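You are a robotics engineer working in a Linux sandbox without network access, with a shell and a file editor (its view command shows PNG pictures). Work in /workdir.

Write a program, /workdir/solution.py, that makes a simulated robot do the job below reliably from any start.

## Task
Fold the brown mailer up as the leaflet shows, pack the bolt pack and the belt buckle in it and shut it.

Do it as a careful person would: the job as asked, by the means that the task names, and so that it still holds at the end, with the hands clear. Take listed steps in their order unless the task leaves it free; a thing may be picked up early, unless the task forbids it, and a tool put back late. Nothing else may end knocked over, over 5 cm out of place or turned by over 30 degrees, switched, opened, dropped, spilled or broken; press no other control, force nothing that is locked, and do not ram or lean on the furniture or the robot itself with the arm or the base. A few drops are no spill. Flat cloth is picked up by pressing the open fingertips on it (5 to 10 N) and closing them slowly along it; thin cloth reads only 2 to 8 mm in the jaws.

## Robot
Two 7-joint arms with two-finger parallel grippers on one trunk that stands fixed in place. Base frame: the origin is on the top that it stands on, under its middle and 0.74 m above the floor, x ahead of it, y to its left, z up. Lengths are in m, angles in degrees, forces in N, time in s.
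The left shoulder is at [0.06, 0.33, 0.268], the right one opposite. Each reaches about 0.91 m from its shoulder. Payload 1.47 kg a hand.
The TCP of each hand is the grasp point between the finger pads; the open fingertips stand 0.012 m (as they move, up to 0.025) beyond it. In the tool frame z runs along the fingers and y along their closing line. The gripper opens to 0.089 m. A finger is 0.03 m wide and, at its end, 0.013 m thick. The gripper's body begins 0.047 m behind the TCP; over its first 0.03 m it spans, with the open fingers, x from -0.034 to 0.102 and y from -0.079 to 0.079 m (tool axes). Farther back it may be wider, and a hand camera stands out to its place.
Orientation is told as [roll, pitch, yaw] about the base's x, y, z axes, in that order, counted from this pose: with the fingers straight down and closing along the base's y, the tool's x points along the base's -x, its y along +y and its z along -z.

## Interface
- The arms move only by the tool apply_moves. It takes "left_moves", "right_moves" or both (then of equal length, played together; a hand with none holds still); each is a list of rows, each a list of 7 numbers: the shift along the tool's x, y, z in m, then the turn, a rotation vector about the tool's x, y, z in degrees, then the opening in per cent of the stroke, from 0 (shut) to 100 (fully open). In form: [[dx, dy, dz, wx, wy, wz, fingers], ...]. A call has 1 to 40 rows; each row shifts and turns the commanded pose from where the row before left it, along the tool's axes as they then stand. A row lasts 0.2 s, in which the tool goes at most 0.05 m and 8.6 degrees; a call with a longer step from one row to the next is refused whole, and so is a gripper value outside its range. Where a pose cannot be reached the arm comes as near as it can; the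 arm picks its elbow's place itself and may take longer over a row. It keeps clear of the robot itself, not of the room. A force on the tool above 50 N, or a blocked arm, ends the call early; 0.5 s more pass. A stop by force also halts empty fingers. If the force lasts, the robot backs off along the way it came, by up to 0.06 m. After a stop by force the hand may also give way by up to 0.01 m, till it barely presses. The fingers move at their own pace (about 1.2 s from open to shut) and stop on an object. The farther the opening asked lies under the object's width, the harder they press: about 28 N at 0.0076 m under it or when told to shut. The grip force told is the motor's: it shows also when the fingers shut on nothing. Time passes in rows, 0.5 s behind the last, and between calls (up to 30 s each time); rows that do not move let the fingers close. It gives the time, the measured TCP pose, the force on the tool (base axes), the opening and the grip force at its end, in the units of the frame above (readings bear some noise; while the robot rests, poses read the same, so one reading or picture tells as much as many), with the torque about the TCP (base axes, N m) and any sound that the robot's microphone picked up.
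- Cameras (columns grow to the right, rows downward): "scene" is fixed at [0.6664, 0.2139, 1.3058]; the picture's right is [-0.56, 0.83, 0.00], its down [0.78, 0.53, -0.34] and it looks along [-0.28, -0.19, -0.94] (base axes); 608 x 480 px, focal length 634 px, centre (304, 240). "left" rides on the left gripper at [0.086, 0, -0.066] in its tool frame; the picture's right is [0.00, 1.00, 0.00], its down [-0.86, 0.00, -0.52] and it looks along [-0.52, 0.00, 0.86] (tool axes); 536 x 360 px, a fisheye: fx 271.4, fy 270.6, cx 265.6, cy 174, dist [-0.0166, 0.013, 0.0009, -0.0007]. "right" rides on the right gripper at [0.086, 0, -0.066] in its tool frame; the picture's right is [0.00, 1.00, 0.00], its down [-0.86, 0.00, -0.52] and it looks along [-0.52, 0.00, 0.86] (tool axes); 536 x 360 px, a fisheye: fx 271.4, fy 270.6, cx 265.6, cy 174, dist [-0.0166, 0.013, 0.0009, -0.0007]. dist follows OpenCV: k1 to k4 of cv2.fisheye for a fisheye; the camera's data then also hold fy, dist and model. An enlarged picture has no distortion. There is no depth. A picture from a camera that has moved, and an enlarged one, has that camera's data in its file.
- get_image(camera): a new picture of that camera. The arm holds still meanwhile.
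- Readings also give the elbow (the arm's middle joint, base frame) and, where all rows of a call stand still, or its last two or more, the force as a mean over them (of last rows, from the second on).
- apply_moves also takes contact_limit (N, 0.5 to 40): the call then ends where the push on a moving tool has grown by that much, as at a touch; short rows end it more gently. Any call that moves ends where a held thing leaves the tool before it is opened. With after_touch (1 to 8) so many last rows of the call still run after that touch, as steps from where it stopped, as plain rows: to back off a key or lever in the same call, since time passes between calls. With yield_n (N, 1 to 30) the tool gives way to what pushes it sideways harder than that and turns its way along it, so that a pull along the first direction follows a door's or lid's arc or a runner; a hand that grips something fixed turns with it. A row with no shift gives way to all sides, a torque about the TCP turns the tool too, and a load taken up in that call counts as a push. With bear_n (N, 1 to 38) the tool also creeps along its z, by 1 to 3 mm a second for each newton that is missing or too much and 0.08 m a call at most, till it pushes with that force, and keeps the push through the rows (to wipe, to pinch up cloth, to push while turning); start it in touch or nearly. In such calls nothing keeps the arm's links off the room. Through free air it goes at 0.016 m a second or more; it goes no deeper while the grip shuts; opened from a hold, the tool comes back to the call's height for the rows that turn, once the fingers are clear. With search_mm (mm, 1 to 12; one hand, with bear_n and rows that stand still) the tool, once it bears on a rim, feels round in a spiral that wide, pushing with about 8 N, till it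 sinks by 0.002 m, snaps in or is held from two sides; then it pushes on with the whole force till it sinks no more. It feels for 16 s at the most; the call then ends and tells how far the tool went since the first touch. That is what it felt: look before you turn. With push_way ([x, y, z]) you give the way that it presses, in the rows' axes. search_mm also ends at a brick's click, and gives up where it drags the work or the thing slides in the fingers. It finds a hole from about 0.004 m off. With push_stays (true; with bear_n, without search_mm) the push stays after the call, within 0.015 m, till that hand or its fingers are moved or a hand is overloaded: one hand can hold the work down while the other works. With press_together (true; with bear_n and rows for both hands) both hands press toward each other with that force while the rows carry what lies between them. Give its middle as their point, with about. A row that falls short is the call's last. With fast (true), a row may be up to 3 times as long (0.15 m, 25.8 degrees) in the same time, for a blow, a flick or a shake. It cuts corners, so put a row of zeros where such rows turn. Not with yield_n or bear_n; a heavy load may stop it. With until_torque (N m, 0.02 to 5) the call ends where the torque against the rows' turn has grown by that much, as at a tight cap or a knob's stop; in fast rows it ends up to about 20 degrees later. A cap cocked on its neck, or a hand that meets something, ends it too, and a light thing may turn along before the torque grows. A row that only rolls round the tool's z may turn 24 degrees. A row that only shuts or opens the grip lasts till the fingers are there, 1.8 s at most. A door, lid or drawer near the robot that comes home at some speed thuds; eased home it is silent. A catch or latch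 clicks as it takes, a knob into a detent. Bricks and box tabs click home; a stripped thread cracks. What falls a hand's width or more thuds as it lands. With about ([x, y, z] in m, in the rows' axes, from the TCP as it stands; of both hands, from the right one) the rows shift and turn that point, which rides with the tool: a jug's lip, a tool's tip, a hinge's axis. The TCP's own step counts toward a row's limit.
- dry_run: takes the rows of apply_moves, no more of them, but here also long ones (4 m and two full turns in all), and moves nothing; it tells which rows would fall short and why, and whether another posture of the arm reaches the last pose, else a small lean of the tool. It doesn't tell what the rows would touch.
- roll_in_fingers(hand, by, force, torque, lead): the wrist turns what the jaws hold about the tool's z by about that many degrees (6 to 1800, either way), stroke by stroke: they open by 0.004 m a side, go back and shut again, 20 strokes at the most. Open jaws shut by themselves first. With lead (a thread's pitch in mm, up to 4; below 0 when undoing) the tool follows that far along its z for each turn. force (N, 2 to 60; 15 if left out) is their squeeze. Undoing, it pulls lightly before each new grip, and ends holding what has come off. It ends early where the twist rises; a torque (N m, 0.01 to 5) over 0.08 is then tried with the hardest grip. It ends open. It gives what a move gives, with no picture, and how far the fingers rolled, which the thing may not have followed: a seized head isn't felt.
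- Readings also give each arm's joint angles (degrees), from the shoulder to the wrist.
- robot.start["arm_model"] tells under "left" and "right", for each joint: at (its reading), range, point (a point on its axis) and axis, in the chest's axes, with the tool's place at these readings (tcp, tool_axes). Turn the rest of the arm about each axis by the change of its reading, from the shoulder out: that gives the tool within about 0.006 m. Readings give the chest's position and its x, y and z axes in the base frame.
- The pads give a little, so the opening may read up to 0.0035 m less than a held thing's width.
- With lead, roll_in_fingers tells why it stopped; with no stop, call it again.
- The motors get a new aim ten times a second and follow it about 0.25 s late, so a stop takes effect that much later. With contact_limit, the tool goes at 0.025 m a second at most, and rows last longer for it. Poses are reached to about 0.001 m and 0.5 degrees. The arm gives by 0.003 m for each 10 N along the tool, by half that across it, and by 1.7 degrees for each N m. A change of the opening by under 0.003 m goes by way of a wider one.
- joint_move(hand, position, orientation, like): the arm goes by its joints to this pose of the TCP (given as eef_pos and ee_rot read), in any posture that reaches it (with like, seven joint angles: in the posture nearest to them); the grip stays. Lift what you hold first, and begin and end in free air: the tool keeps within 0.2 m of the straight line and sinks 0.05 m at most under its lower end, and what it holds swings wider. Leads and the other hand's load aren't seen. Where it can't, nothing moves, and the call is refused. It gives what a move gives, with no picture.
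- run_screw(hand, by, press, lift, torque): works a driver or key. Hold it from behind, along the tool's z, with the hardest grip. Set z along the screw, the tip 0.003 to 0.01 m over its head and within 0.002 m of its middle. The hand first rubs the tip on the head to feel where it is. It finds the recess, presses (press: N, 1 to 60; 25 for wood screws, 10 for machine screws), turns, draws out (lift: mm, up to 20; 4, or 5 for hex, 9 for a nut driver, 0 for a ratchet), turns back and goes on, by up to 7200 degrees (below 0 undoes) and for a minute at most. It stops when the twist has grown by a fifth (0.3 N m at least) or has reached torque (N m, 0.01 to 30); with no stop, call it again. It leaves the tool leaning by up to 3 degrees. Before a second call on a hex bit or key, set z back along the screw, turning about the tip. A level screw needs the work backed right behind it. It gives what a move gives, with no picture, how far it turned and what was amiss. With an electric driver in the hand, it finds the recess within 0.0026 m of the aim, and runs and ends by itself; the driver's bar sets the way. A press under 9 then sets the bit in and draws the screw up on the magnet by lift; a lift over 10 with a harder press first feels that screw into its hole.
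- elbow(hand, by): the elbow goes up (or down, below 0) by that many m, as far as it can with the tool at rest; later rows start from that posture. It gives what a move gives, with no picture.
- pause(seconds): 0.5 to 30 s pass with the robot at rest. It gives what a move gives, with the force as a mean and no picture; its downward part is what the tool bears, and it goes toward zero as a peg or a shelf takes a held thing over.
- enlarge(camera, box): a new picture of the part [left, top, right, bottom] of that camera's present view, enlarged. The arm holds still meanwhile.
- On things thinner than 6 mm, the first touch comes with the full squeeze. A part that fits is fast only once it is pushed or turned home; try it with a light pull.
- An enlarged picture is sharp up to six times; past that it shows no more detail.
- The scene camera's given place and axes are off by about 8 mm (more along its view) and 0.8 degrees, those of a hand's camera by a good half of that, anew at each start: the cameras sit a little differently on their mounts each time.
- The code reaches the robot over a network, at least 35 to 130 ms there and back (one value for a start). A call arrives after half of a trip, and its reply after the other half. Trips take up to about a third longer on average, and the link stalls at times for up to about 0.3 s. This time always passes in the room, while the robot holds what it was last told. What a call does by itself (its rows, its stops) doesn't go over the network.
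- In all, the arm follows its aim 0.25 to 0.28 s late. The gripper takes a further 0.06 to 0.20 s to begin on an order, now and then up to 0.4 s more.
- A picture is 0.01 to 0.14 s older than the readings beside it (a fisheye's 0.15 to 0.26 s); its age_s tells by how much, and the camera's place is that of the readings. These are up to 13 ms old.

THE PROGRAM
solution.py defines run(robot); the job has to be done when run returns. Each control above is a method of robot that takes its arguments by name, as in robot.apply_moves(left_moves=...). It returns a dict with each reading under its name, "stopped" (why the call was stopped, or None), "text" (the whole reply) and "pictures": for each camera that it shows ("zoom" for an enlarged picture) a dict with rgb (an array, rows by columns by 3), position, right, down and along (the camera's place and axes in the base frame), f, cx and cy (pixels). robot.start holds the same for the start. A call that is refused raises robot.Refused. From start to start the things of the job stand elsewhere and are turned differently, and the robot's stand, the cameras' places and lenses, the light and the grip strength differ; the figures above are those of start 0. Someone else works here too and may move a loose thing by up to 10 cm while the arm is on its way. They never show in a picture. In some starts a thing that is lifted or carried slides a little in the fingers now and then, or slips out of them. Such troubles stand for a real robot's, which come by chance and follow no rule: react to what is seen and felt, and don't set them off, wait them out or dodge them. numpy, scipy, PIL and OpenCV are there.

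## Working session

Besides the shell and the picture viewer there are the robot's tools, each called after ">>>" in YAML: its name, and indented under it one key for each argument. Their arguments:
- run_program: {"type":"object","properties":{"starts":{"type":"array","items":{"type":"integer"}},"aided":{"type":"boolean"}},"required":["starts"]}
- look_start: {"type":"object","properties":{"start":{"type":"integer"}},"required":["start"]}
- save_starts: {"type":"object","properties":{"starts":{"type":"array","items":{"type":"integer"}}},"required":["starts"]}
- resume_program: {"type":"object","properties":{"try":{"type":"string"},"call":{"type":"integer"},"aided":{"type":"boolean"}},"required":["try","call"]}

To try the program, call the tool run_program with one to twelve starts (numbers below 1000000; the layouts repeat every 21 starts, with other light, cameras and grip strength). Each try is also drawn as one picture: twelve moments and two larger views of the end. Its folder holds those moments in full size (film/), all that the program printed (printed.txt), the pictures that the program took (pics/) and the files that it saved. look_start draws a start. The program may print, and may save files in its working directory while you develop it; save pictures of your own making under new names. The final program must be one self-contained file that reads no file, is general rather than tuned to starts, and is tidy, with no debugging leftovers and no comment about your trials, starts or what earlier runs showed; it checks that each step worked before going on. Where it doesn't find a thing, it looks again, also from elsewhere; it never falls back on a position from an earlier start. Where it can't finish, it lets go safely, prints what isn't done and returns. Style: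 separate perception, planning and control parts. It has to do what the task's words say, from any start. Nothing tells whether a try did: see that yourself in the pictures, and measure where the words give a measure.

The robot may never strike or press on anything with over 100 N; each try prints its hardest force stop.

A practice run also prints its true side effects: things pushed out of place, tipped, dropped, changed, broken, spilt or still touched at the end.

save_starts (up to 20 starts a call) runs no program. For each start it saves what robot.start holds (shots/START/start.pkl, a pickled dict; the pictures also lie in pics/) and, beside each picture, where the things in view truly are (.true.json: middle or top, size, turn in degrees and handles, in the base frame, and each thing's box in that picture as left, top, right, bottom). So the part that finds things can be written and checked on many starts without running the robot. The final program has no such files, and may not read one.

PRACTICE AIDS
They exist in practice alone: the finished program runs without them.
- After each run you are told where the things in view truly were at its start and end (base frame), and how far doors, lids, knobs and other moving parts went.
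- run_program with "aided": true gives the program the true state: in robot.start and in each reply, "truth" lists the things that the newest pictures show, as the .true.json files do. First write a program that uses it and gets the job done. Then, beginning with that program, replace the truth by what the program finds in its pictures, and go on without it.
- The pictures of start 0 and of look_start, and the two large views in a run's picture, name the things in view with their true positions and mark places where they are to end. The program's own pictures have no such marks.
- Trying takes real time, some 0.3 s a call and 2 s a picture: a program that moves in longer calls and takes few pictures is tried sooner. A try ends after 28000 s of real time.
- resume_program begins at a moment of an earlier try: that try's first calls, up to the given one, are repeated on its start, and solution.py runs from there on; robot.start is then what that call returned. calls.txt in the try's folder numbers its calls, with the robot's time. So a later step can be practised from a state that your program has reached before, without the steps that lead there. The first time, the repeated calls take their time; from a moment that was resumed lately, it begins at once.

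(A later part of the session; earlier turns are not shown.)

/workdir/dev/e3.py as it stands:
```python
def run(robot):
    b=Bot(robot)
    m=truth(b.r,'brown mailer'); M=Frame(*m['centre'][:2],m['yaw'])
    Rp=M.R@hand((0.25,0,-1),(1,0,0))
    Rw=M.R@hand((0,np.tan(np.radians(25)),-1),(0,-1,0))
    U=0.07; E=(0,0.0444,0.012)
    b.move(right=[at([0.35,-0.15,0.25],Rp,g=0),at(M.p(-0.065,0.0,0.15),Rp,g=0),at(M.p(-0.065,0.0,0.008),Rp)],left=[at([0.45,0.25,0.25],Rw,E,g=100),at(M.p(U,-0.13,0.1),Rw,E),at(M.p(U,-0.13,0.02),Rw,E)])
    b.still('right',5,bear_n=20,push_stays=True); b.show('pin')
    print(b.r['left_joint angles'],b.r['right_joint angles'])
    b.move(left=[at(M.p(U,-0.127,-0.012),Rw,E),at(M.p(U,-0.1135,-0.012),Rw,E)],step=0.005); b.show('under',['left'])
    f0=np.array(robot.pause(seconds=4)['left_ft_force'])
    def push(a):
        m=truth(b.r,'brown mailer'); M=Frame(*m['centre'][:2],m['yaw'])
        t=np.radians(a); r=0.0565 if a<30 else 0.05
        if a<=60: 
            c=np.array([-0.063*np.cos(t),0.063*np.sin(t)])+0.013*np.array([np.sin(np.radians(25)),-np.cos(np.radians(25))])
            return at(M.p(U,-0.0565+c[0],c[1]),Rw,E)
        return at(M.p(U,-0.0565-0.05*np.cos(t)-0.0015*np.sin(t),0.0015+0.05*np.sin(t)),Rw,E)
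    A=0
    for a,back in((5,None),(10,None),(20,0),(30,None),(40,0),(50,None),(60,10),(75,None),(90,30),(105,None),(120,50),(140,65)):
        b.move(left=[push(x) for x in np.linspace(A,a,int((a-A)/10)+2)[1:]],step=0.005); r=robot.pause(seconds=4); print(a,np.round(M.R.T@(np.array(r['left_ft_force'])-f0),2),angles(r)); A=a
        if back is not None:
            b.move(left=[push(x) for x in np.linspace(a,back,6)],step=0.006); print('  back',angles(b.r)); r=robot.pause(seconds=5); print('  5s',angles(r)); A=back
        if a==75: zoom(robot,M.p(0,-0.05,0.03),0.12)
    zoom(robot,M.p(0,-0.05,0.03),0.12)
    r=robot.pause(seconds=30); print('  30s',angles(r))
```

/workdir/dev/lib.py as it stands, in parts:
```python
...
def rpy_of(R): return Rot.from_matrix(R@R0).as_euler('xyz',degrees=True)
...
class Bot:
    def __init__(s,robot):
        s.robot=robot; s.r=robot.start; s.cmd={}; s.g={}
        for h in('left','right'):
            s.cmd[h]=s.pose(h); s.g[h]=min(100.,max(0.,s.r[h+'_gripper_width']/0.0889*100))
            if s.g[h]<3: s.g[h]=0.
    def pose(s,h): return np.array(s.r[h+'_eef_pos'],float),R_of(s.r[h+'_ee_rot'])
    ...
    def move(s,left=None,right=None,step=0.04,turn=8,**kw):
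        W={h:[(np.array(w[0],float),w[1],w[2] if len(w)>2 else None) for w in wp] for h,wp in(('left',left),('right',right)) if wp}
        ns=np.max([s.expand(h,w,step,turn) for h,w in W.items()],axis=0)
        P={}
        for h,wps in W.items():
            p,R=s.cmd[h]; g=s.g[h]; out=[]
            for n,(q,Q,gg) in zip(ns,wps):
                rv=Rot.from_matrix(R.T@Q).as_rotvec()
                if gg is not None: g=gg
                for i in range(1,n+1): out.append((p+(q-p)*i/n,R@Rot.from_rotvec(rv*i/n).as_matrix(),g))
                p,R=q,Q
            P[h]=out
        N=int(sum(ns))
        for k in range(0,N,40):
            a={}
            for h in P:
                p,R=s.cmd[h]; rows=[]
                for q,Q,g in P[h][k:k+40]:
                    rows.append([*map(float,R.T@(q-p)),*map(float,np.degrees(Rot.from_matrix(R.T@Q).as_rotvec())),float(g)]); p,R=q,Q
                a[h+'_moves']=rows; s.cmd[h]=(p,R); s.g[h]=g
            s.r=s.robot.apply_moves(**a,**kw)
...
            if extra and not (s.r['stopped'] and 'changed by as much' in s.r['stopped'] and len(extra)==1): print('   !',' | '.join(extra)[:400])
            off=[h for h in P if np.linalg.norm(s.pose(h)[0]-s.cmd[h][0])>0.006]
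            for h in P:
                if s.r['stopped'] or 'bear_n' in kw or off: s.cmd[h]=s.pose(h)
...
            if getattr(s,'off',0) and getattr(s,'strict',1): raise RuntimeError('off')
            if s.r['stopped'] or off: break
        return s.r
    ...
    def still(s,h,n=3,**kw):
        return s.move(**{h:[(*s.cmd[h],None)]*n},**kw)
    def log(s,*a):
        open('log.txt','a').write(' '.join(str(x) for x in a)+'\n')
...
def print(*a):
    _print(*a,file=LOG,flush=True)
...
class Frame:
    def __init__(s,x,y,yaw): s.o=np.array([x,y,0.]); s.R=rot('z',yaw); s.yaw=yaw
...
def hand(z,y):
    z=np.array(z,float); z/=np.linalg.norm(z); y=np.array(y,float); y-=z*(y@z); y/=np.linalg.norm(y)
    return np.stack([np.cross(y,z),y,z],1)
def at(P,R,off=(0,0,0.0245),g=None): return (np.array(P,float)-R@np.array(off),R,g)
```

```bash
cd /workdir
cat > dev/plan.py <<'EOF'
import numpy as np
from scipy.spatial.transform import Rotation as Rot
PTS=np.array([[0,0,0],[0,0,0],[0,0,.293],[.0525,0,.293],[-.025,0,.6355],[-.025,0,.6355],[-.101,0,.7325]])
TCP0=np.array([-.101,0,.8825]); RT0=np.diag([-1.,-1.,1.])
LO=np.array([-175,-116,-175,-3,-175,-95,-175.]); HI=np.array([175,118,175,181,175,178,175.])
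BASE={'left':np.array([.06,.33,.268]),'right':np.array([.06,-.33,.268])}
OTHER={'left':'right','right':'left'}
SPH=np.array([[0,0,0,-.22,.052],[0,0,0,-.15,.048],[1,0,0,-.07,.047],[1,0,0,0,.047],[1,0,.03,0,.047],
[2,0,.08,0,.047],[2,0,.085,.06,.042],[2,0,.075,.11,.047],[2,0,.03,.14,.045],[2,0,0,.17,.045],
[3,0,0,.21,.042],[3,.025,.005,.255,.043],[3,.0525,.02,.293,.045],[3,.0525,-.02,.293,.045],
[4,.0525,-.085,.293,.048],[4,.015,-.09,.33,.048],[4,-.02,-.08,.37,.048],[4,-.025,-.02,.4,.042],[4,-.025,0,.44,.04],[4,-.025,0,.48,.04],
[5,-.025,-.01,.5,.04],[5,-.025,-.045,.54,.032],[5,-.025,-.058,.59,.03],[5,-.025,-.045,.6355,.04],
[6,-.025,.015,.6355,.042],[6,-.06,.01,.6355,.042],[6,-.101,0,.625,.042],[6,-.101,0,.68,.04],[6,-.101,0,.73,.04]])
TSP=np.array([[0,0,-.115,.04],[0,.022,-.075,.032],[0,-.022,-.075,.032],[0,.07,-.053,.014],[0,-.07,-.053,.014],[0,.055,-.07,.014],[0,-.055,-.07,.014],
[.088,0,-.07,.018],[.06,0,-.095,.012],[-.058,0,-.1,.025],[0,0,-.03,.025],[0,0,.005,.018]])
RAD=np.r_[SPH[:,4],TSP[:,3]]; LINK=np.r_[SPH[:,0],np.full(len(TSP),7)].astype(int)
def chain(h,q):
    q=np.radians(np.atleast_2d(q)); n=len(q); sg=-1 if h=='left' else 1
    R=np.empty((8,n,3,3)); t=np.empty((8,n,3)); R[0]=np.eye(3); t[0]=BASE[h]
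    for i in range(7):
        Q=np.zeros((n,3,3)); c=np.cos(q[:,i]); s=np.sin(q[:,i])
        if i%2==0: Q[:,0,0]=Q[:,1,1]=c; Q[:,1,0]=sg*s; Q[:,0,1]=-sg*s; Q[:,2,2]=1
        else: Q[:,0,0]=Q[:,2,2]=c; Q[:,0,2]=s; Q[:,2,0]=-s; Q[:,1,1]=1
        R[i+1]=R[i]@Q; t[i+1]=t[i]+(R[i]-R[i+1])@PTS[i]
    return R,t
def fk(h,q):
    R,t=chain(h,q); return R[7]@TCP0+t[7],R[7]@RT0
def ik(h,p,Rg,q,it=40):
    q=np.array(np.atleast_2d(q),float); sg=-1 if h=='left' else 1
    for k in range(it+1):
        R,t=chain(h,q); P=R[7]@TCP0+t[7]
        e=np.c_[p-P,.3*Rot.from_matrix(Rg@(R[7]@RT0).transpose(0,2,1)).as_rotvec()]
        err=np.abs(e).max(1)
        if k==it or err.max()<1e-4: break
        A=np.stack([R[i][:,:,2]*sg if i%2==0 else R[i][:,:,1] for i in range(7)],1)
        D=P[:,None]-np.stack([R[i]@PTS[i]+t[i] for i in range(7)],1)
        Jt=np.concatenate([np.cross(A,D),.3*A],2)
        dq=(Jt@np.linalg.solve(Jt.transpose(0,2,1)@Jt+1e-5*np.eye(6),e[...,None]))[...,0]
        dq*=np.minimum(1,.4/(np.abs(dq).max(1,keepdims=True)+1e-9))
        q=np.clip(q+np.degrees(dq),LO,HI)
    return q,err<5e-4
def spheres(h,q):
    R,t=chain(h,q); m=np.array([1,-1 if h=='left' else 1,1])
    Z=np.vstack([SPH[:,1:4]*m,TCP0+TSP[:,:3]@RT0.T])
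    return np.einsum('knij,kj->nki',R[LINK],Z)+t[LINK].transpose(1,0,2)
def boxdist(C,lo,hi): return np.linalg.norm(np.maximum(np.maximum(np.array(lo)-C,C-np.array(hi)),0),axis=-1)
CORNER={0:(.36,.49),1:(.31,.39),3:(.31,.39),6:(.31,.39),5:(.36,.39),10:(.36,.39),**{k:(.36,.44) for k in(2,4,7,8,18)},**{k:(.36,.49) for k in(13,15,16)},**{k:(.36,.54) for k in(9,11,12,14,17,19,20)}}
def room(xe,ye):
    return [((xe-.235,ye+.02,-1),(xe-.2,ye+.06,2)),((-1,ye+.02,.24),(xe-.2,2,.30)),((-1,ye+.02,.68),(xe-.2,2,.76)),
            ((-1,-2,-1),(xe-.68,2,2)),((-1,-.25,0),(xe-.47,.25,.33)),((-1,-1.2,0),(xe-.42,ye-.95,.33))]
POLE=[((-.02,-.02,0),(.02,.02,1.2)),((-.07,-.035,0),(.075,.035,.115))]
def clear(h,q,corner,qo=None,detail=False):
    C=spheres(h,q); mov=LINK>=2
    d={}
    d['room']=np.min([(boxdist(C,*b)-RAD)[:,mov].min(1) for b in room(*corner)],0)
    d['pole']=np.min([(boxdist(C,*b)-RAD)[:,mov].min(1) for b in POLE],0)
    arm=(LINK>=3)&(LINK<7)
    d['table']=(boxdist(C,(-1,-2,-.04),(corner[0],corner[1],.03))-RAD)[:,arm].min(1)
    a=LINK>=5; b=LINK<=2
    d['self']=(np.linalg.norm(C[:,a,None]-C[:,None,b],axis=-1)-RAD[a,None]-RAD[b]).min((1,2))
    a=LINK==7; b=(LINK==4)|(LINK==3)
    d['self']=np.minimum(d['self'],(np.linalg.norm(C[:,a,None]-C[:,None,b],axis=-1)-RAD[a,None]-RAD[b]).min((1,2)))
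    if qo is not None:
        O=spheres(OTHER[h],qo)
        d['other']=(np.linalg.norm(C[:,:,None]-O[:,None],axis=-1)-RAD[:,None]-RAD).min((1,2))
    return d if detail else np.min(list(d.values()),0)
def dense(poses,step=.03,turn=12):
    out=[poses[0][:2]]
    for w in poses[1:]:
        p,R=out[-1]; q,Q=w[:2]; rv=Rot.from_matrix(R.T@Q).as_rotvec()
        n=int(max(np.linalg.norm(q-p)/step,np.degrees(np.linalg.norm(rv))/turn))+1
        out+=[(p+(q-p)*i/n,R@Rot.from_rotvec(rv*i/n).as_matrix()) for i in range(1,n+1)]
    return out
def follow(h,q,poses):
    Q=[];ok=True
    for p,R in dense(poses):
        q,o=ik(h,p,R,q,6); ok=ok&o; Q.append(q)
    return np.array(Q),ok
def quality(h,Q,corner,qo):
    m,n,_=Q.shape; q=Q.reshape(-1,7)
    c=clear(h,q,corner,qo).reshape(m,n).min(0)
    lim=np.minimum(Q-LO,HI-Q); lim[...,3]+=12
    sing=np.abs(Q[...,5]).min(0)
    return np.minimum(np.minimum(c,.04),np.minimum(lim.min((0,2))*.0016,(sing+4)*.0016)),c
def posture(h,poses,corner,qo=None,qnow=None,n=80):
    g=np.random.default_rng(0)
    s=np.c_[g.uniform(-60,110,n),g.uniform(-40,40,n),g.uniform(-90,110,n),g.uniform(90,160,n),g.uniform(-170,170,n),g.uniform(-60,120,n),g.uniform(-150,150,n)]
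    s[:n//2,4]*=.3; s[:n//2,5]=60
    if qnow is not None: s[0]=qnow
    q,ok=ik(h,*poses[0][:2],s)
    q=q[ok]
    if not len(q): return None,-1,-1
    Q,ok=follow(h,q,poses)
    sc,c=quality(h,Q,corner,qo); sc=np.where(ok,sc,-1)
    k=np.argmax(sc-(0 if qnow is None else 3e-5*np.linalg.norm(q-qnow,axis=1)))
    return q[k],sc[k],c[k]
EOF
python3 - <<'EOF'
s=open('/workdir/dev/lib.py').read()
s=s.replace("    def __init__(s,robot):\n        s.robot=robot;","    def __init__(s,robot,corner=(.36,.54)):\n        s.corner=corner; s.robot=robot;")
s=s.replace("        N=int(sum(ns))\n","""        N=int(sum(ns))
        for h in P:
            Q,ok=follow(h,s.q(h),[s.cmd[h]]+W[h]); d={k:round(float(v.min()),3) for k,v in clear(h,Q[:,0],s.corner,s.q(OTHER[h]),True).items()}
            if not ok[0] or min(d.values())<0.005: print('   WARN',h,ok,d,np.round(Q[-1,0]))
            if not ok[0] or d['room']<0.005: raise RuntimeError('unsafe')
""")
s=s.replace("            off=[h for h in P","            if s.r['stopped'] and 'changed by as much' not in s.r['stopped'] and 'left the tool' not in s.r['stopped']: s.off=True\n            off=[h for h in P")
s=s.replace("    def log(s,*a):","""    def q(s,h): return np.array(s.r[h+'_joint angles'])
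    def ready(s,h,poses):
        q,sc,c=posture(h,poses,s.corner,s.q(OTHER[h]),s.q(h))
        if sc<0: raise RuntimeError(f'no posture {q} {sc} {c}')
        Q=np.linspace(s.q(h),q,30); c2=clear(h,Q,s.corner,s.q(OTHER[h])); low=fk(h,Q)[0][:,2].min()
        print('ready',h,np.round(q),'score %.3f clear %.3f way %.3f low %.2f'%(sc,c,c2.min(),low))
        if c2.min()<min(0.01,c2[0]-0.002): raise RuntimeError('way blocked')
        p,R=poses[0][:2]
        s.r=s.robot.joint_move(hand=h,position=list(map(float,p)),orientation=list(map(float,rpy_of(R))),like=list(map(float,q)))
        if s.r['stopped']: raise RuntimeError(s.r['stopped'])
        s.cmd[h]=s.pose(h)
    def log(s,*a):""")
open('/workdir/dev/lib.py','w').write(s)
s=open('/workdir/dev/e3.py').read()
a=s.index("    Rp="); e=s.index("    b.move(left=[at(M.p(U,-0.127,-0.012)")
s=s[:a]+"""    Rp=M.R@hand((-0.3,0,-1),(-1,0,0))
    Rw=M.R@hand((0,np.tan(np.radians(25)),-1),(0,-1,0))
    U=0.07; E=(0,0.0444,0.012)
    w=[at(M.p(0.13,0.03,0.2),Rp,g=0),at(M.p(0.13,0.03,0.008),Rp,g=0)]
    b.ready('left',w); b.move(left=w)
    b.still('left',5,bear_n=20,push_stays=True)
    w=[at(M.p(U,-0.16,0.15),Rw,E,g=100),at(M.p(U,-0.13,0.0),Rw,E),at(M.p(U,-0.02,0.04),Rw,E)]
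    b.ready('right',w); b.move(right=w[:2])
"""+s[e:].replace("left","right")
open('/workdir/dev/e3.py','w').write(s)
EOF
cat > dev/mk.sh <<'EOF'
#!/bin/bash
cd /workdir; cat dev/plan.py dev/lib.py dev/$1.py > solution.py; rm -f pics/a.png
EOF
chmod +x dev/mk.sh; dev/mk.sh e3; cd /tmp && python3 - <<'EOF'
import sys,time; sys.path.insert(0,'/workdir')
from solution import *
import builtins; print=builtins.print
M=Frame(.238,.043,63)
Rp=M.R@hand((-0.3,0,-1),(-1,0,0)); Rw=M.R@hand((0,np.tan(np.radians(25)),-1),(0,-1,0));U=0.07; E=(0,0.0444,0.012)
t=time.time()
q0=np.array([48.5,-34.2,-27.9,131.8,-15.6,79.5,-152.3]);q1=np.array([28.5,-2.1,2.6,118.2,0.1,63.9,-149.0])
w=[at(M.p(0.13,0.03,0.2),Rp,g=0),at(M.p(0.13,0.03,0.008),Rp,g=0)]
q,sc,c=posture('left',w,(.36,.54),q1,q0); print(np.round(q),sc,c,time.time()-t,clear('left',np.linspace(q0,q,30),(.36,.54),q1).min())
ql=follow('left',q,w)[0][-1,0]
w=[at(M.p(U,-0.16,0.15),Rw,E,g=100),at(M.p(U,-0.13,0.0),Rw,E),at(M.p(U,-0.02,0.04),Rw,E)]
q,sc,c=posture('right',w,(.36,.54),ql,q1); print(np.round(q),sc,c,time.time()-t,clear('right',np.linspace(q1,q,30),(.36,.54),ql).min())
EOF
```

```text
[ -3. -46.  20. 153.  31.  78. -25.] 0.04 0.046912179797183665 0.8913125991821289 0.024524346279481676
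[ 41.  15.  -1. 107.  25.  70. -34.] -0.01746538340462682 -0.01746538340462682 1.144413709640503 0.07222076159389758
```

```bash
cd /workdir; ls dev; cat dev/mk.sh; cat dev/plan.py
```

```text
carve.py
e1.py
e2.py
e3.py
e4.py
edge.py
kin.py
last.sh
lib.py
mk.sh
mont.py
plan.py
#!/bin/bash
cd /workdir; cat dev/plan.py dev/lib.py dev/$1.py > solution.py; rm -f pics/a.png
import numpy as np
from scipy.spatial.transform import Rotation as Rot
PTS=np.array([[0,0,0],[0,0,0],[0,0,.293],[.0525,0,.293],[-.025,0,.6355],[-.025,0,.6355],[-.101,0,.7325]])
TCP0=np.array([-.101,0,.8825]); RT0=np.diag([-1.,-1.,1.])
LO=np.array([-175,-116,-175,-3,-175,-95,-175.]); HI=np.array([175,118,175,181,175,178,175.])
BASE={'left':np.array([.06,.33,.268]),'right':np.array([.06,-.33,.268])}
OTHER={'left':'right','right':'left'}
SPH=np.array([[0,0,0,-.22,.052],[0,0,0,-.15,.048],[1,0,0,-.07,.047],[1,0,0,0,.047],[1,0,.03,0,.047],
[2,0,.08,0,.047],[2,0,.085,.06,.042],[2,0,.075,.11,.047],[2,0,.03,.14,.045],[2,0,0,.17,.045],
[3,0,0,.21,.042],[3,.025,.005,.255,.043],[3,.0525,.02,.293,.045],[3,.0525,-.02,.293,.045],
[4,.0525,-.085,.293,.048],[4,.015,-.09,.33,.048],[4,-.02,-.08,.37,.048],[4,-.025,-.02,.4,.042],[4,-.025,0,.44,.04],[4,-.025,0,.48,.04],
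[5,-.025,-.01,.5,.04],[5,-.025,-.045,.54,.032],[5,-.025,-.058,.59,.03],[5,-.025,-.045,.6355,.04],
[6,-.025,.015,.6355,.042],[6,-.06,.01,.6355,.042],[6,-.101,0,.625,.042],[6,-.101,0,.68,.04],[6,-.101,0,.73,.04]])
TSP=np.array([[0,0,-.115,.04],[0,.022,-.075,.032],[0,-.022,-.075,.032],[0,.07,-.053,.014],[0,-.07,-.053,.014],[0,.055,-.07,.014],[0,-.055,-.07,.014],
[.088,0,-.07,.018],[.06,0,-.095,.012],[-.058,0,-.1,.025],[0,0,-.03,.025],[0,0,.005,.018]])
RAD=np.r_[SPH[:,4],TSP[:,3]]; LINK=np.r_[SPH[:,0],np.full(len(TSP),7)].astype(int)
def chain(h,q):
    q=np.radians(np.atleast_2d(q)); n=len(q); sg=-1 if h=='left' else 1
    R=np.empty((8,n,3,3)); t=np.empty((8,n,3)); R[0]=np.eye(3); t[0]=BASE[h]
    for i in range(7):
        Q=np.zeros((n,3,3)); c=np.cos(q[:,i]); s=np.sin(q[:,i])
        if i%2==0: Q[:,0,0]=Q[:,1,1]=c; Q[:,1,0]=sg*s; Q[:,0,1]=-sg*s; Q[:,2,2]=1
        else: Q[:,0,0]=Q[:,2,2]=c; Q[:,0,2]=s; Q[:,2,0]=-s; Q[:,1,1]=1
        R[i+1]=R[i]@Q; t[i+1]=t[i]+(R[i]-R[i+1])@PTS[i]
    return R,t
def fk(h,q):
    R,t=chain(h,q); return R[7]@TCP0+t[7],R[7]@RT0
def ik(h,p,Rg,q,it=40):
    q=np.array(np.atleast_2d(q),float); sg=-1 if h=='left' else 1
    for k in range(it+1):
        R,t=chain(h,q); P=R[7]@TCP0+t[7]
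        e=np.c_[p-P,.3*Rot.from_matrix(Rg@(R[7]@RT0).transpose(0,2,1)).as_rotvec()]
        err=np.abs(e).max(1)
        if k==it or err.max()<1e-4: break
        A=np.stack([R[i][:,:,2]*sg if i%2==0 else R[i][:,:,1] for i in range(7)],1)
        D=P[:,None]-np.stack([R[i]@PTS[i]+t[i] for i in range(7)],1)
        Jt=np.concatenate([np.cross(A,D),.3*A],2)
        dq=(Jt@np.linalg.solve(Jt.transpose(0,2,1)@Jt+1e-5*np.eye(6),e[...,None]))[...,0]
        dq*=np.minimum(1,.4/(np.abs(dq).max(1,keepdims=True)+1e-9))
        q=np.clip(q+np.degrees(dq),LO,HI)
    return q,err<5e-4
def spheres(h,q):
    R,t=chain(h,q); m=np.array([1,-1 if h=='left' else 1,1])
    Z=np.vstack([SPH[:,1:4]*m,TCP0+TSP[:,:3]@RT0.T])
    return np.einsum('knij,kj->nki',R[LINK],Z)+t[LINK].transpose(1,0,2)
def boxdist(C,lo,hi): return np.linalg.norm(np.maximum(np.maximum(np.array(lo)-C,C-np.array(hi)),0),axis=-1)
CORNER={0:(.36,.49),1:(.31,.39),3:(.31,.39),6:(.31,.39),5:(.36,.39),10:(.36,.39),**{k:(.36,.44) for k in(2,4,7,8,18)},**{k:(.36,.49) for k in(13,15,16)},**{k:(.36,.54) for k in(9,11,12,14,17,19,20)}}
def room(xe,ye):
    return [((xe-.235,ye+.02,-1),(xe-.2,ye+.06,2)),((-1,ye+.02,.24),(xe-.2,2,.30)),((-1,ye+.02,.68),(xe-.2,2,.76)),
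            ((-1,-2,-1),(xe-.68,2,2)),((-1,-.25,0),(xe-.47,.25,.33)),((-1,-1.2,0),(xe-.42,ye-.95,.33))]
POLE=[((-.02,-.02,0),(.02,.02,1.2)),((-.07,-.035,0),(.075,.035,.115))]
def clear(h,q,corner,qo=None,detail=False):
    C=spheres(h,q); mov=LINK>=2
    d={}
    d['room']=np.min([(boxdist(C,*b)-RAD)[:,mov].min(1) for b in room(*corner)],0)
    d['pole']=np.min([(boxdist(C,*b)-RAD)[:,mov].min(1) for b in POLE],0)
    arm=(LINK>=3)&(LINK<7)
    d['table']=(boxdist(C,(-1,-2,-.04),(corner[0],corner[1],.03))-RAD)[:,arm].min(1)
    a=LINK>=5; b=LINK<=2
    d['self']=(np.linalg.norm(C[:,a,None]-C[:,None,b],axis=-1)-RAD[a,None]-RAD[b]).min((1,2))
    a=LINK==7; b=(LINK==4)|(LINK==3)
    d['self']=np.minimum(d['self'],(np.linalg.norm(C[:,a,None]-C[:,None,b],axis=-1)-RAD[a,None]-RAD[b]).min((1,2)))
    if qo is not None:
        O=spheres(OTHER[h],qo)
        d['other']=(np.linalg.norm(C[:,:,None]-O[:,None],axis=-1)-RAD[:,None]-RAD).min((1,2))
    return d if detail else np.min(list(d.values()),0)
def dense(poses,step=.03,turn=12):
    out=[poses[0][:2]]
    for w in poses[1:]:
        p,R=out[-1]; q,Q=w[:2]; rv=Rot.from_matrix(R.T@Q).as_rotvec()
        n=int(max(np.linalg.norm(q-p)/step,np.degrees(np.linalg.norm(rv))/turn))+1
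        out+=[(p+(q-p)*i/n,R@Rot.from_rotvec(rv*i/n).as_matrix()) for i in range(1,n+1)]
    return out
def follow(h,q,poses):
    Q=[];ok=True
    for p,R in dense(poses):
        q,o=ik(h,p,R,q,6); ok=ok&o; Q.append(q)
    return np.array(Q),ok
def quality(h,Q,corner,qo):
    m,n,_=Q.shape; q=Q.reshape(-1,7)
    c=clear(h,q,corner,qo).reshape(m,n).min(0)
    lim=np.minimum(Q-LO,HI-Q); lim[...,3]+=12
    sing=np.abs(Q[...,5]).min(0)
    return np.minimum(np.minimum(c,.04),np.minimum(lim.min((0,2))*.0016,(sing+4)*.0016)),c
def posture(h,poses,corner,qo=None,qnow=None,n=80):
    g=np.random.default_rng(0)
    s=np.c_[g.uniform(-60,110,n),g.uniform(-40,40,n),g.uniform(-90,110,n),g.uniform(90,160,n),g.uniform(-170,170,n),g.uniform(-60,120,n),g.uniform(-150,150,n)]
    s[:n//2,4]*=.3; s[:n//2,5]=60
    if qnow is not None: s[0]=qnow
    q,ok=ik(h,*poses[0][:2],s)
    q=q[ok]
    if not len(q): return None,-1,-1
    Q,ok=follow(h,q,poses)
    sc,c=quality(h,Q,corner,qo); sc=np.where(ok,sc,-1)
    k=np.argmax(sc-(0 if qnow is None else 3e-5*np.linalg.norm(q-qnow,axis=1)))
    return q[k],sc[k],c[k]
```

```bash
cd /workdir; cat dev/lib.py; cat dev/e3.py; ls runs
```

```text
import numpy as np, time, pickle
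from scipy.spatial.transform import Rotation as Rot
np.set_printoptions(precision=4, suppress=True, linewidth=200)
R0=np.diag([-1.,1.,-1.])
def rot(ax,deg):
    v={'x':(1,0,0),'y':(0,1,0),'z':(0,0,1)}[ax] if isinstance(ax,str) else ax
    v=np.array(v,float); return Rot.from_rotvec(v/np.linalg.norm(v)*np.radians(deg)).as_matrix()
def R_of(rpy): return Rot.from_euler('xyz',rpy,degrees=True).as_matrix()@R0
def rpy_of(R): return Rot.from_matrix(R@R0).as_euler('xyz',degrees=True)
def tip_len(w):
    s=(w/2-0.009)/0.055
    return 0.012+0.055*(np.sqrt(1-s*s)-0.7644)
class Bot:
    def __init__(s,robot,corner=(.36,.54)):
        s.corner=corner; s.robot=robot; s.r=robot.start; s.cmd={}; s.g={}
        for h in('left','right'):
            s.cmd[h]=s.pose(h); s.g[h]=min(100.,max(0.,s.r[h+'_gripper_width']/0.0889*100))
            if s.g[h]<3: s.g[h]=0.
    def pose(s,h): return np.array(s.r[h+'_eef_pos'],float),R_of(s.r[h+'_ee_rot'])
    def force(s,h): return np.array(s.r[h+'_ft_force'],float)
    def expand(s,h,wps,step,turn):
        p,R=s.cmd[h]; g=s.g[h]; ns=[]
        for (q,Q,gg) in wps:
            a=np.degrees(np.linalg.norm(Rot.from_matrix(R.T@Q).as_rotvec()))
            ns.append(max(1,int(np.ceil(max(np.linalg.norm(q-p)/step,a/turn)-1e-6)))); p,R=q,Q
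        return ns
    def move(s,left=None,right=None,step=0.04,turn=8,**kw):
        W={h:[(np.array(w[0],float),w[1],w[2] if len(w)>2 else None) for w in wp] for h,wp in(('left',left),('right',right)) if wp}
        ns=np.max([s.expand(h,w,step,turn) for h,w in W.items()],axis=0)
        P={}
        for h,wps in W.items():
            p,R=s.cmd[h]; g=s.g[h]; out=[]
            for n,(q,Q,gg) in zip(ns,wps):
                rv=Rot.from_matrix(R.T@Q).as_rotvec()
                if gg is not None: g=gg
                for i in range(1,n+1): out.append((p+(q-p)*i/n,R@Rot.from_rotvec(rv*i/n).as_matrix(),g))
                p,R=q,Q
            P[h]=out
        N=int(sum(ns))
        for h in P:
            Q,ok=follow(h,s.q(h),[s.cmd[h]]+W[h]); d={k:round(float(v.min()),3) for k,v in clear(h,Q[:,0],s.corner,s.q(OTHER[h]),True).items()}
            if not ok[0] or min(d.values())<0.005: print('   WARN',h,ok,d,np.round(Q[-1,0]))
            if not ok[0] or d['room']<0.005: raise RuntimeError('unsafe')
        for k in range(0,N,40):
            a={}
            for h in P:
                p,R=s.cmd[h]; rows=[]
                for q,Q,g in P[h][k:k+40]:
                    rows.append([*map(float,R.T@(q-p)),*map(float,np.degrees(Rot.from_matrix(R.T@Q).as_rotvec())),float(g)]); p,R=q,Q
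                a[h+'_moves']=rows; s.cmd[h]=(p,R); s.g[h]=g
            s.r=s.robot.apply_moves(**a,**kw)
            extra=[l for l in s.r['text'].split('\n') if not l.startswith(('t:','left_','right_','chest','left joints allow','right joints allow','stops so far'))]
            if extra and not (s.r['stopped'] and 'changed by as much' in s.r['stopped'] and len(extra)==1): print('   !',' | '.join(extra)[:400])
            if s.r['stopped'] and 'changed by as much' not in s.r['stopped'] and 'left the tool' not in s.r['stopped']: s.off=True
            off=[h for h in P if np.linalg.norm(s.pose(h)[0]-s.cmd[h][0])>0.006]
            for h in P:
                if s.r['stopped'] or 'bear_n' in kw or off: s.cmd[h]=s.pose(h)
            if off and not s.r['stopped'] and 'bear_n' not in kw: print('   OFF',off); s.off=True
            if getattr(s,'off',0) and getattr(s,'strict',1): raise RuntimeError('off')
            if s.r['stopped'] or off: break
        return s.r
    def show(s,tag,hs=('left','right')):
        for h in hs:
            p,R=s.pose(h)
            print(tag,h[0],'t%.1f'%s.r['t'],p,np.array(s.r[h+'_ee_rot']),'err',np.round((p-s.cmd[h][0])*1000,1),'F',s.force(h),'w',s.r[h+'_gripper_width'],(s.r['stopped'] or '')[:18])
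    def still(s,h,n=3,**kw):
        return s.move(**{h:[(*s.cmd[h],None)]*n},**kw)
    def q(s,h): return np.array(s.r[h+'_joint angles'])
    def ready(s,h,poses):
        q,sc,c=posture(h,poses,s.corner,s.q(OTHER[h]),s.q(h))
        if sc<0: raise RuntimeError(f'no posture {q} {sc} {c}')
        Q=np.linspace(s.q(h),q,30); c2=clear(h,Q,s.corner,s.q(OTHER[h])); low=fk(h,Q)[0][:,2].min()
        print('ready',h,np.round(q),'score %.3f clear %.3f way %.3f low %.2f'%(sc,c,c2.min(),low))
        if c2.min()<min(0.01,c2[0]-0.002): raise RuntimeError('way blocked')
        p,R=poses[0][:2]
        s.r=s.robot.joint_move(hand=h,position=list(map(float,p)),orientation=list(map(float,rpy_of(R))),like=list(map(float,q)))
        if s.r['stopped']: raise RuntimeError(s.r['stopped'])
        s.cmd[h]=s.pose(h)
    def log(s,*a):
        open('log.txt','a').write(' '.join(str(x) for x in a)+'\n')
def proj(p,X):
    d=np.array(X)-p['position']; z=d@p['along']
    return np.array([p['cx']+p['f']*(d@p['right'])/z,p['cy']+p['f']*(d@p['down'])/z])
def zoom(robot,X,rad,cam=None):
    p=cam or robot.start['pictures']['scene']
    c=proj(p,X); h=rad*p['f']/np.linalg.norm(np.array(X)-p['position']); w=h*608/480
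    c=np.clip(c,[w,h],[608-w,480-h])
    return robot.enlarge(camera='scene',box=[int(c[0]-w),int(c[1]-h),int(c[0]+w),int(c[1]+h)])
LOG=open('log.txt','w')
_print=print
def print(*a):
    _print(*a,file=LOG,flush=True)
def truth(r,name):
    for t in r.get('truth',[]):
        if t['name']==name: return t
SHORT=lambda n:''.join(w[0] for w in n.replace('brown mailer ','').split())
def angles(r,only=None):
    m=truth(r,'brown mailer')
    return (f"M{m['centre']} y{m['yaw']} t{m['tilt']} " if m else '')+' '.join(f"{SHORT(t['name'])}={t['now']:.0f}" for t in sorted(r.get('truth',[]),key=lambda t:t['name']) if 'now' in t and (SHORT(t['name']) in only.split() if only else abs(t['now'])>0.9))
class Frame:
    def __init__(s,x,y,yaw): s.o=np.array([x,y,0.]); s.R=rot('z',yaw); s.yaw=yaw
    def p(s,u,v,z): return s.o+s.R@np.array([u,v,z])
def hand(z,y):
    z=np.array(z,float); z/=np.linalg.norm(z); y=np.array(y,float); y-=z*(y@z); y/=np.linalg.norm(y)
    return np.stack([np.cross(y,z),y,z],1)
def at(P,R,off=(0,0,0.0245),g=None): return (np.array(P,float)-R@np.array(off),R,g)
def run(robot):
    b=Bot(robot)
    m=truth(b.r,'brown mailer'); M=Frame(*m['centre'][:2],m['yaw'])
    Rp=M.R@hand((-0.3,0,-1),(-1,0,0))
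    Rw=M.R@hand((0,np.tan(np.radians(25)),-1),(0,-1,0))
    U=0.07; E=(0,0.0444,0.012)
    w=[at(M.p(0.13,0.03,0.2),Rp,g=0),at(M.p(0.13,0.03,0.008),Rp,g=0)]
    b.ready('left',w); b.move(left=w)
    b.still('left',5,bear_n=20,push_stays=True)
    w=[at(M.p(U,-0.16,0.15),Rw,E,g=100),at(M.p(U,-0.13,0.0),Rw,E),at(M.p(U,-0.02,0.04),Rw,E)]
    b.ready('right',w); b.move(right=w[:2])
    b.move(right=[at(M.p(U,-0.127,-0.012),Rw,E),at(M.p(U,-0.1135,-0.012),Rw,E)],step=0.005); b.show('under',['right'])
    f0=np.array(robot.pause(seconds=4)['right_ft_force'])
    def push(a):
        m=truth(b.r,'brown mailer'); M=Frame(*m['centre'][:2],m['yaw'])
        t=np.radians(a); r=0.0565 if a<30 else 0.05
        if a<=60: 
            c=np.array([-0.063*np.cos(t),0.063*np.sin(t)])+0.013*np.array([np.sin(np.radians(25)),-np.cos(np.radians(25))])
            return at(M.p(U,-0.0565+c[0],c[1]),Rw,E)
        return at(M.p(U,-0.0565-0.05*np.cos(t)-0.0015*np.sin(t),0.0015+0.05*np.sin(t)),Rw,E)
    A=0
    for a,back in((5,None),(10,None),(20,0),(30,None),(40,0),(50,None),(60,10),(75,None),(90,30),(105,None),(120,50),(140,65)):
        b.move(right=[push(x) for x in np.linspace(A,a,int((a-A)/10)+2)[1:]],step=0.005); r=robot.pause(seconds=4); print(a,np.round(M.R.T@(np.array(r['right_ft_force'])-f0),2),angles(r)); A=a
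        if back is not None:
            b.move(right=[push(x) for x in np.linspace(a,back,6)],step=0.006); print('  back',angles(b.r)); r=robot.pause(seconds=5); print('  5s',angles(r)); A=back
        if a==75: zoom(robot,M.p(0,-0.05,0.03),0.12)
    zoom(robot,M.p(0,-0.05,0.03),0.12)
    r=robot.pause(seconds=30); print('  30s',angles(r))
002_start1
002_start11
002_start8
003_start11
004_start11
005_start11
006_start12
007_start8
008_start14
009_start14
010_start11
012_start33
```

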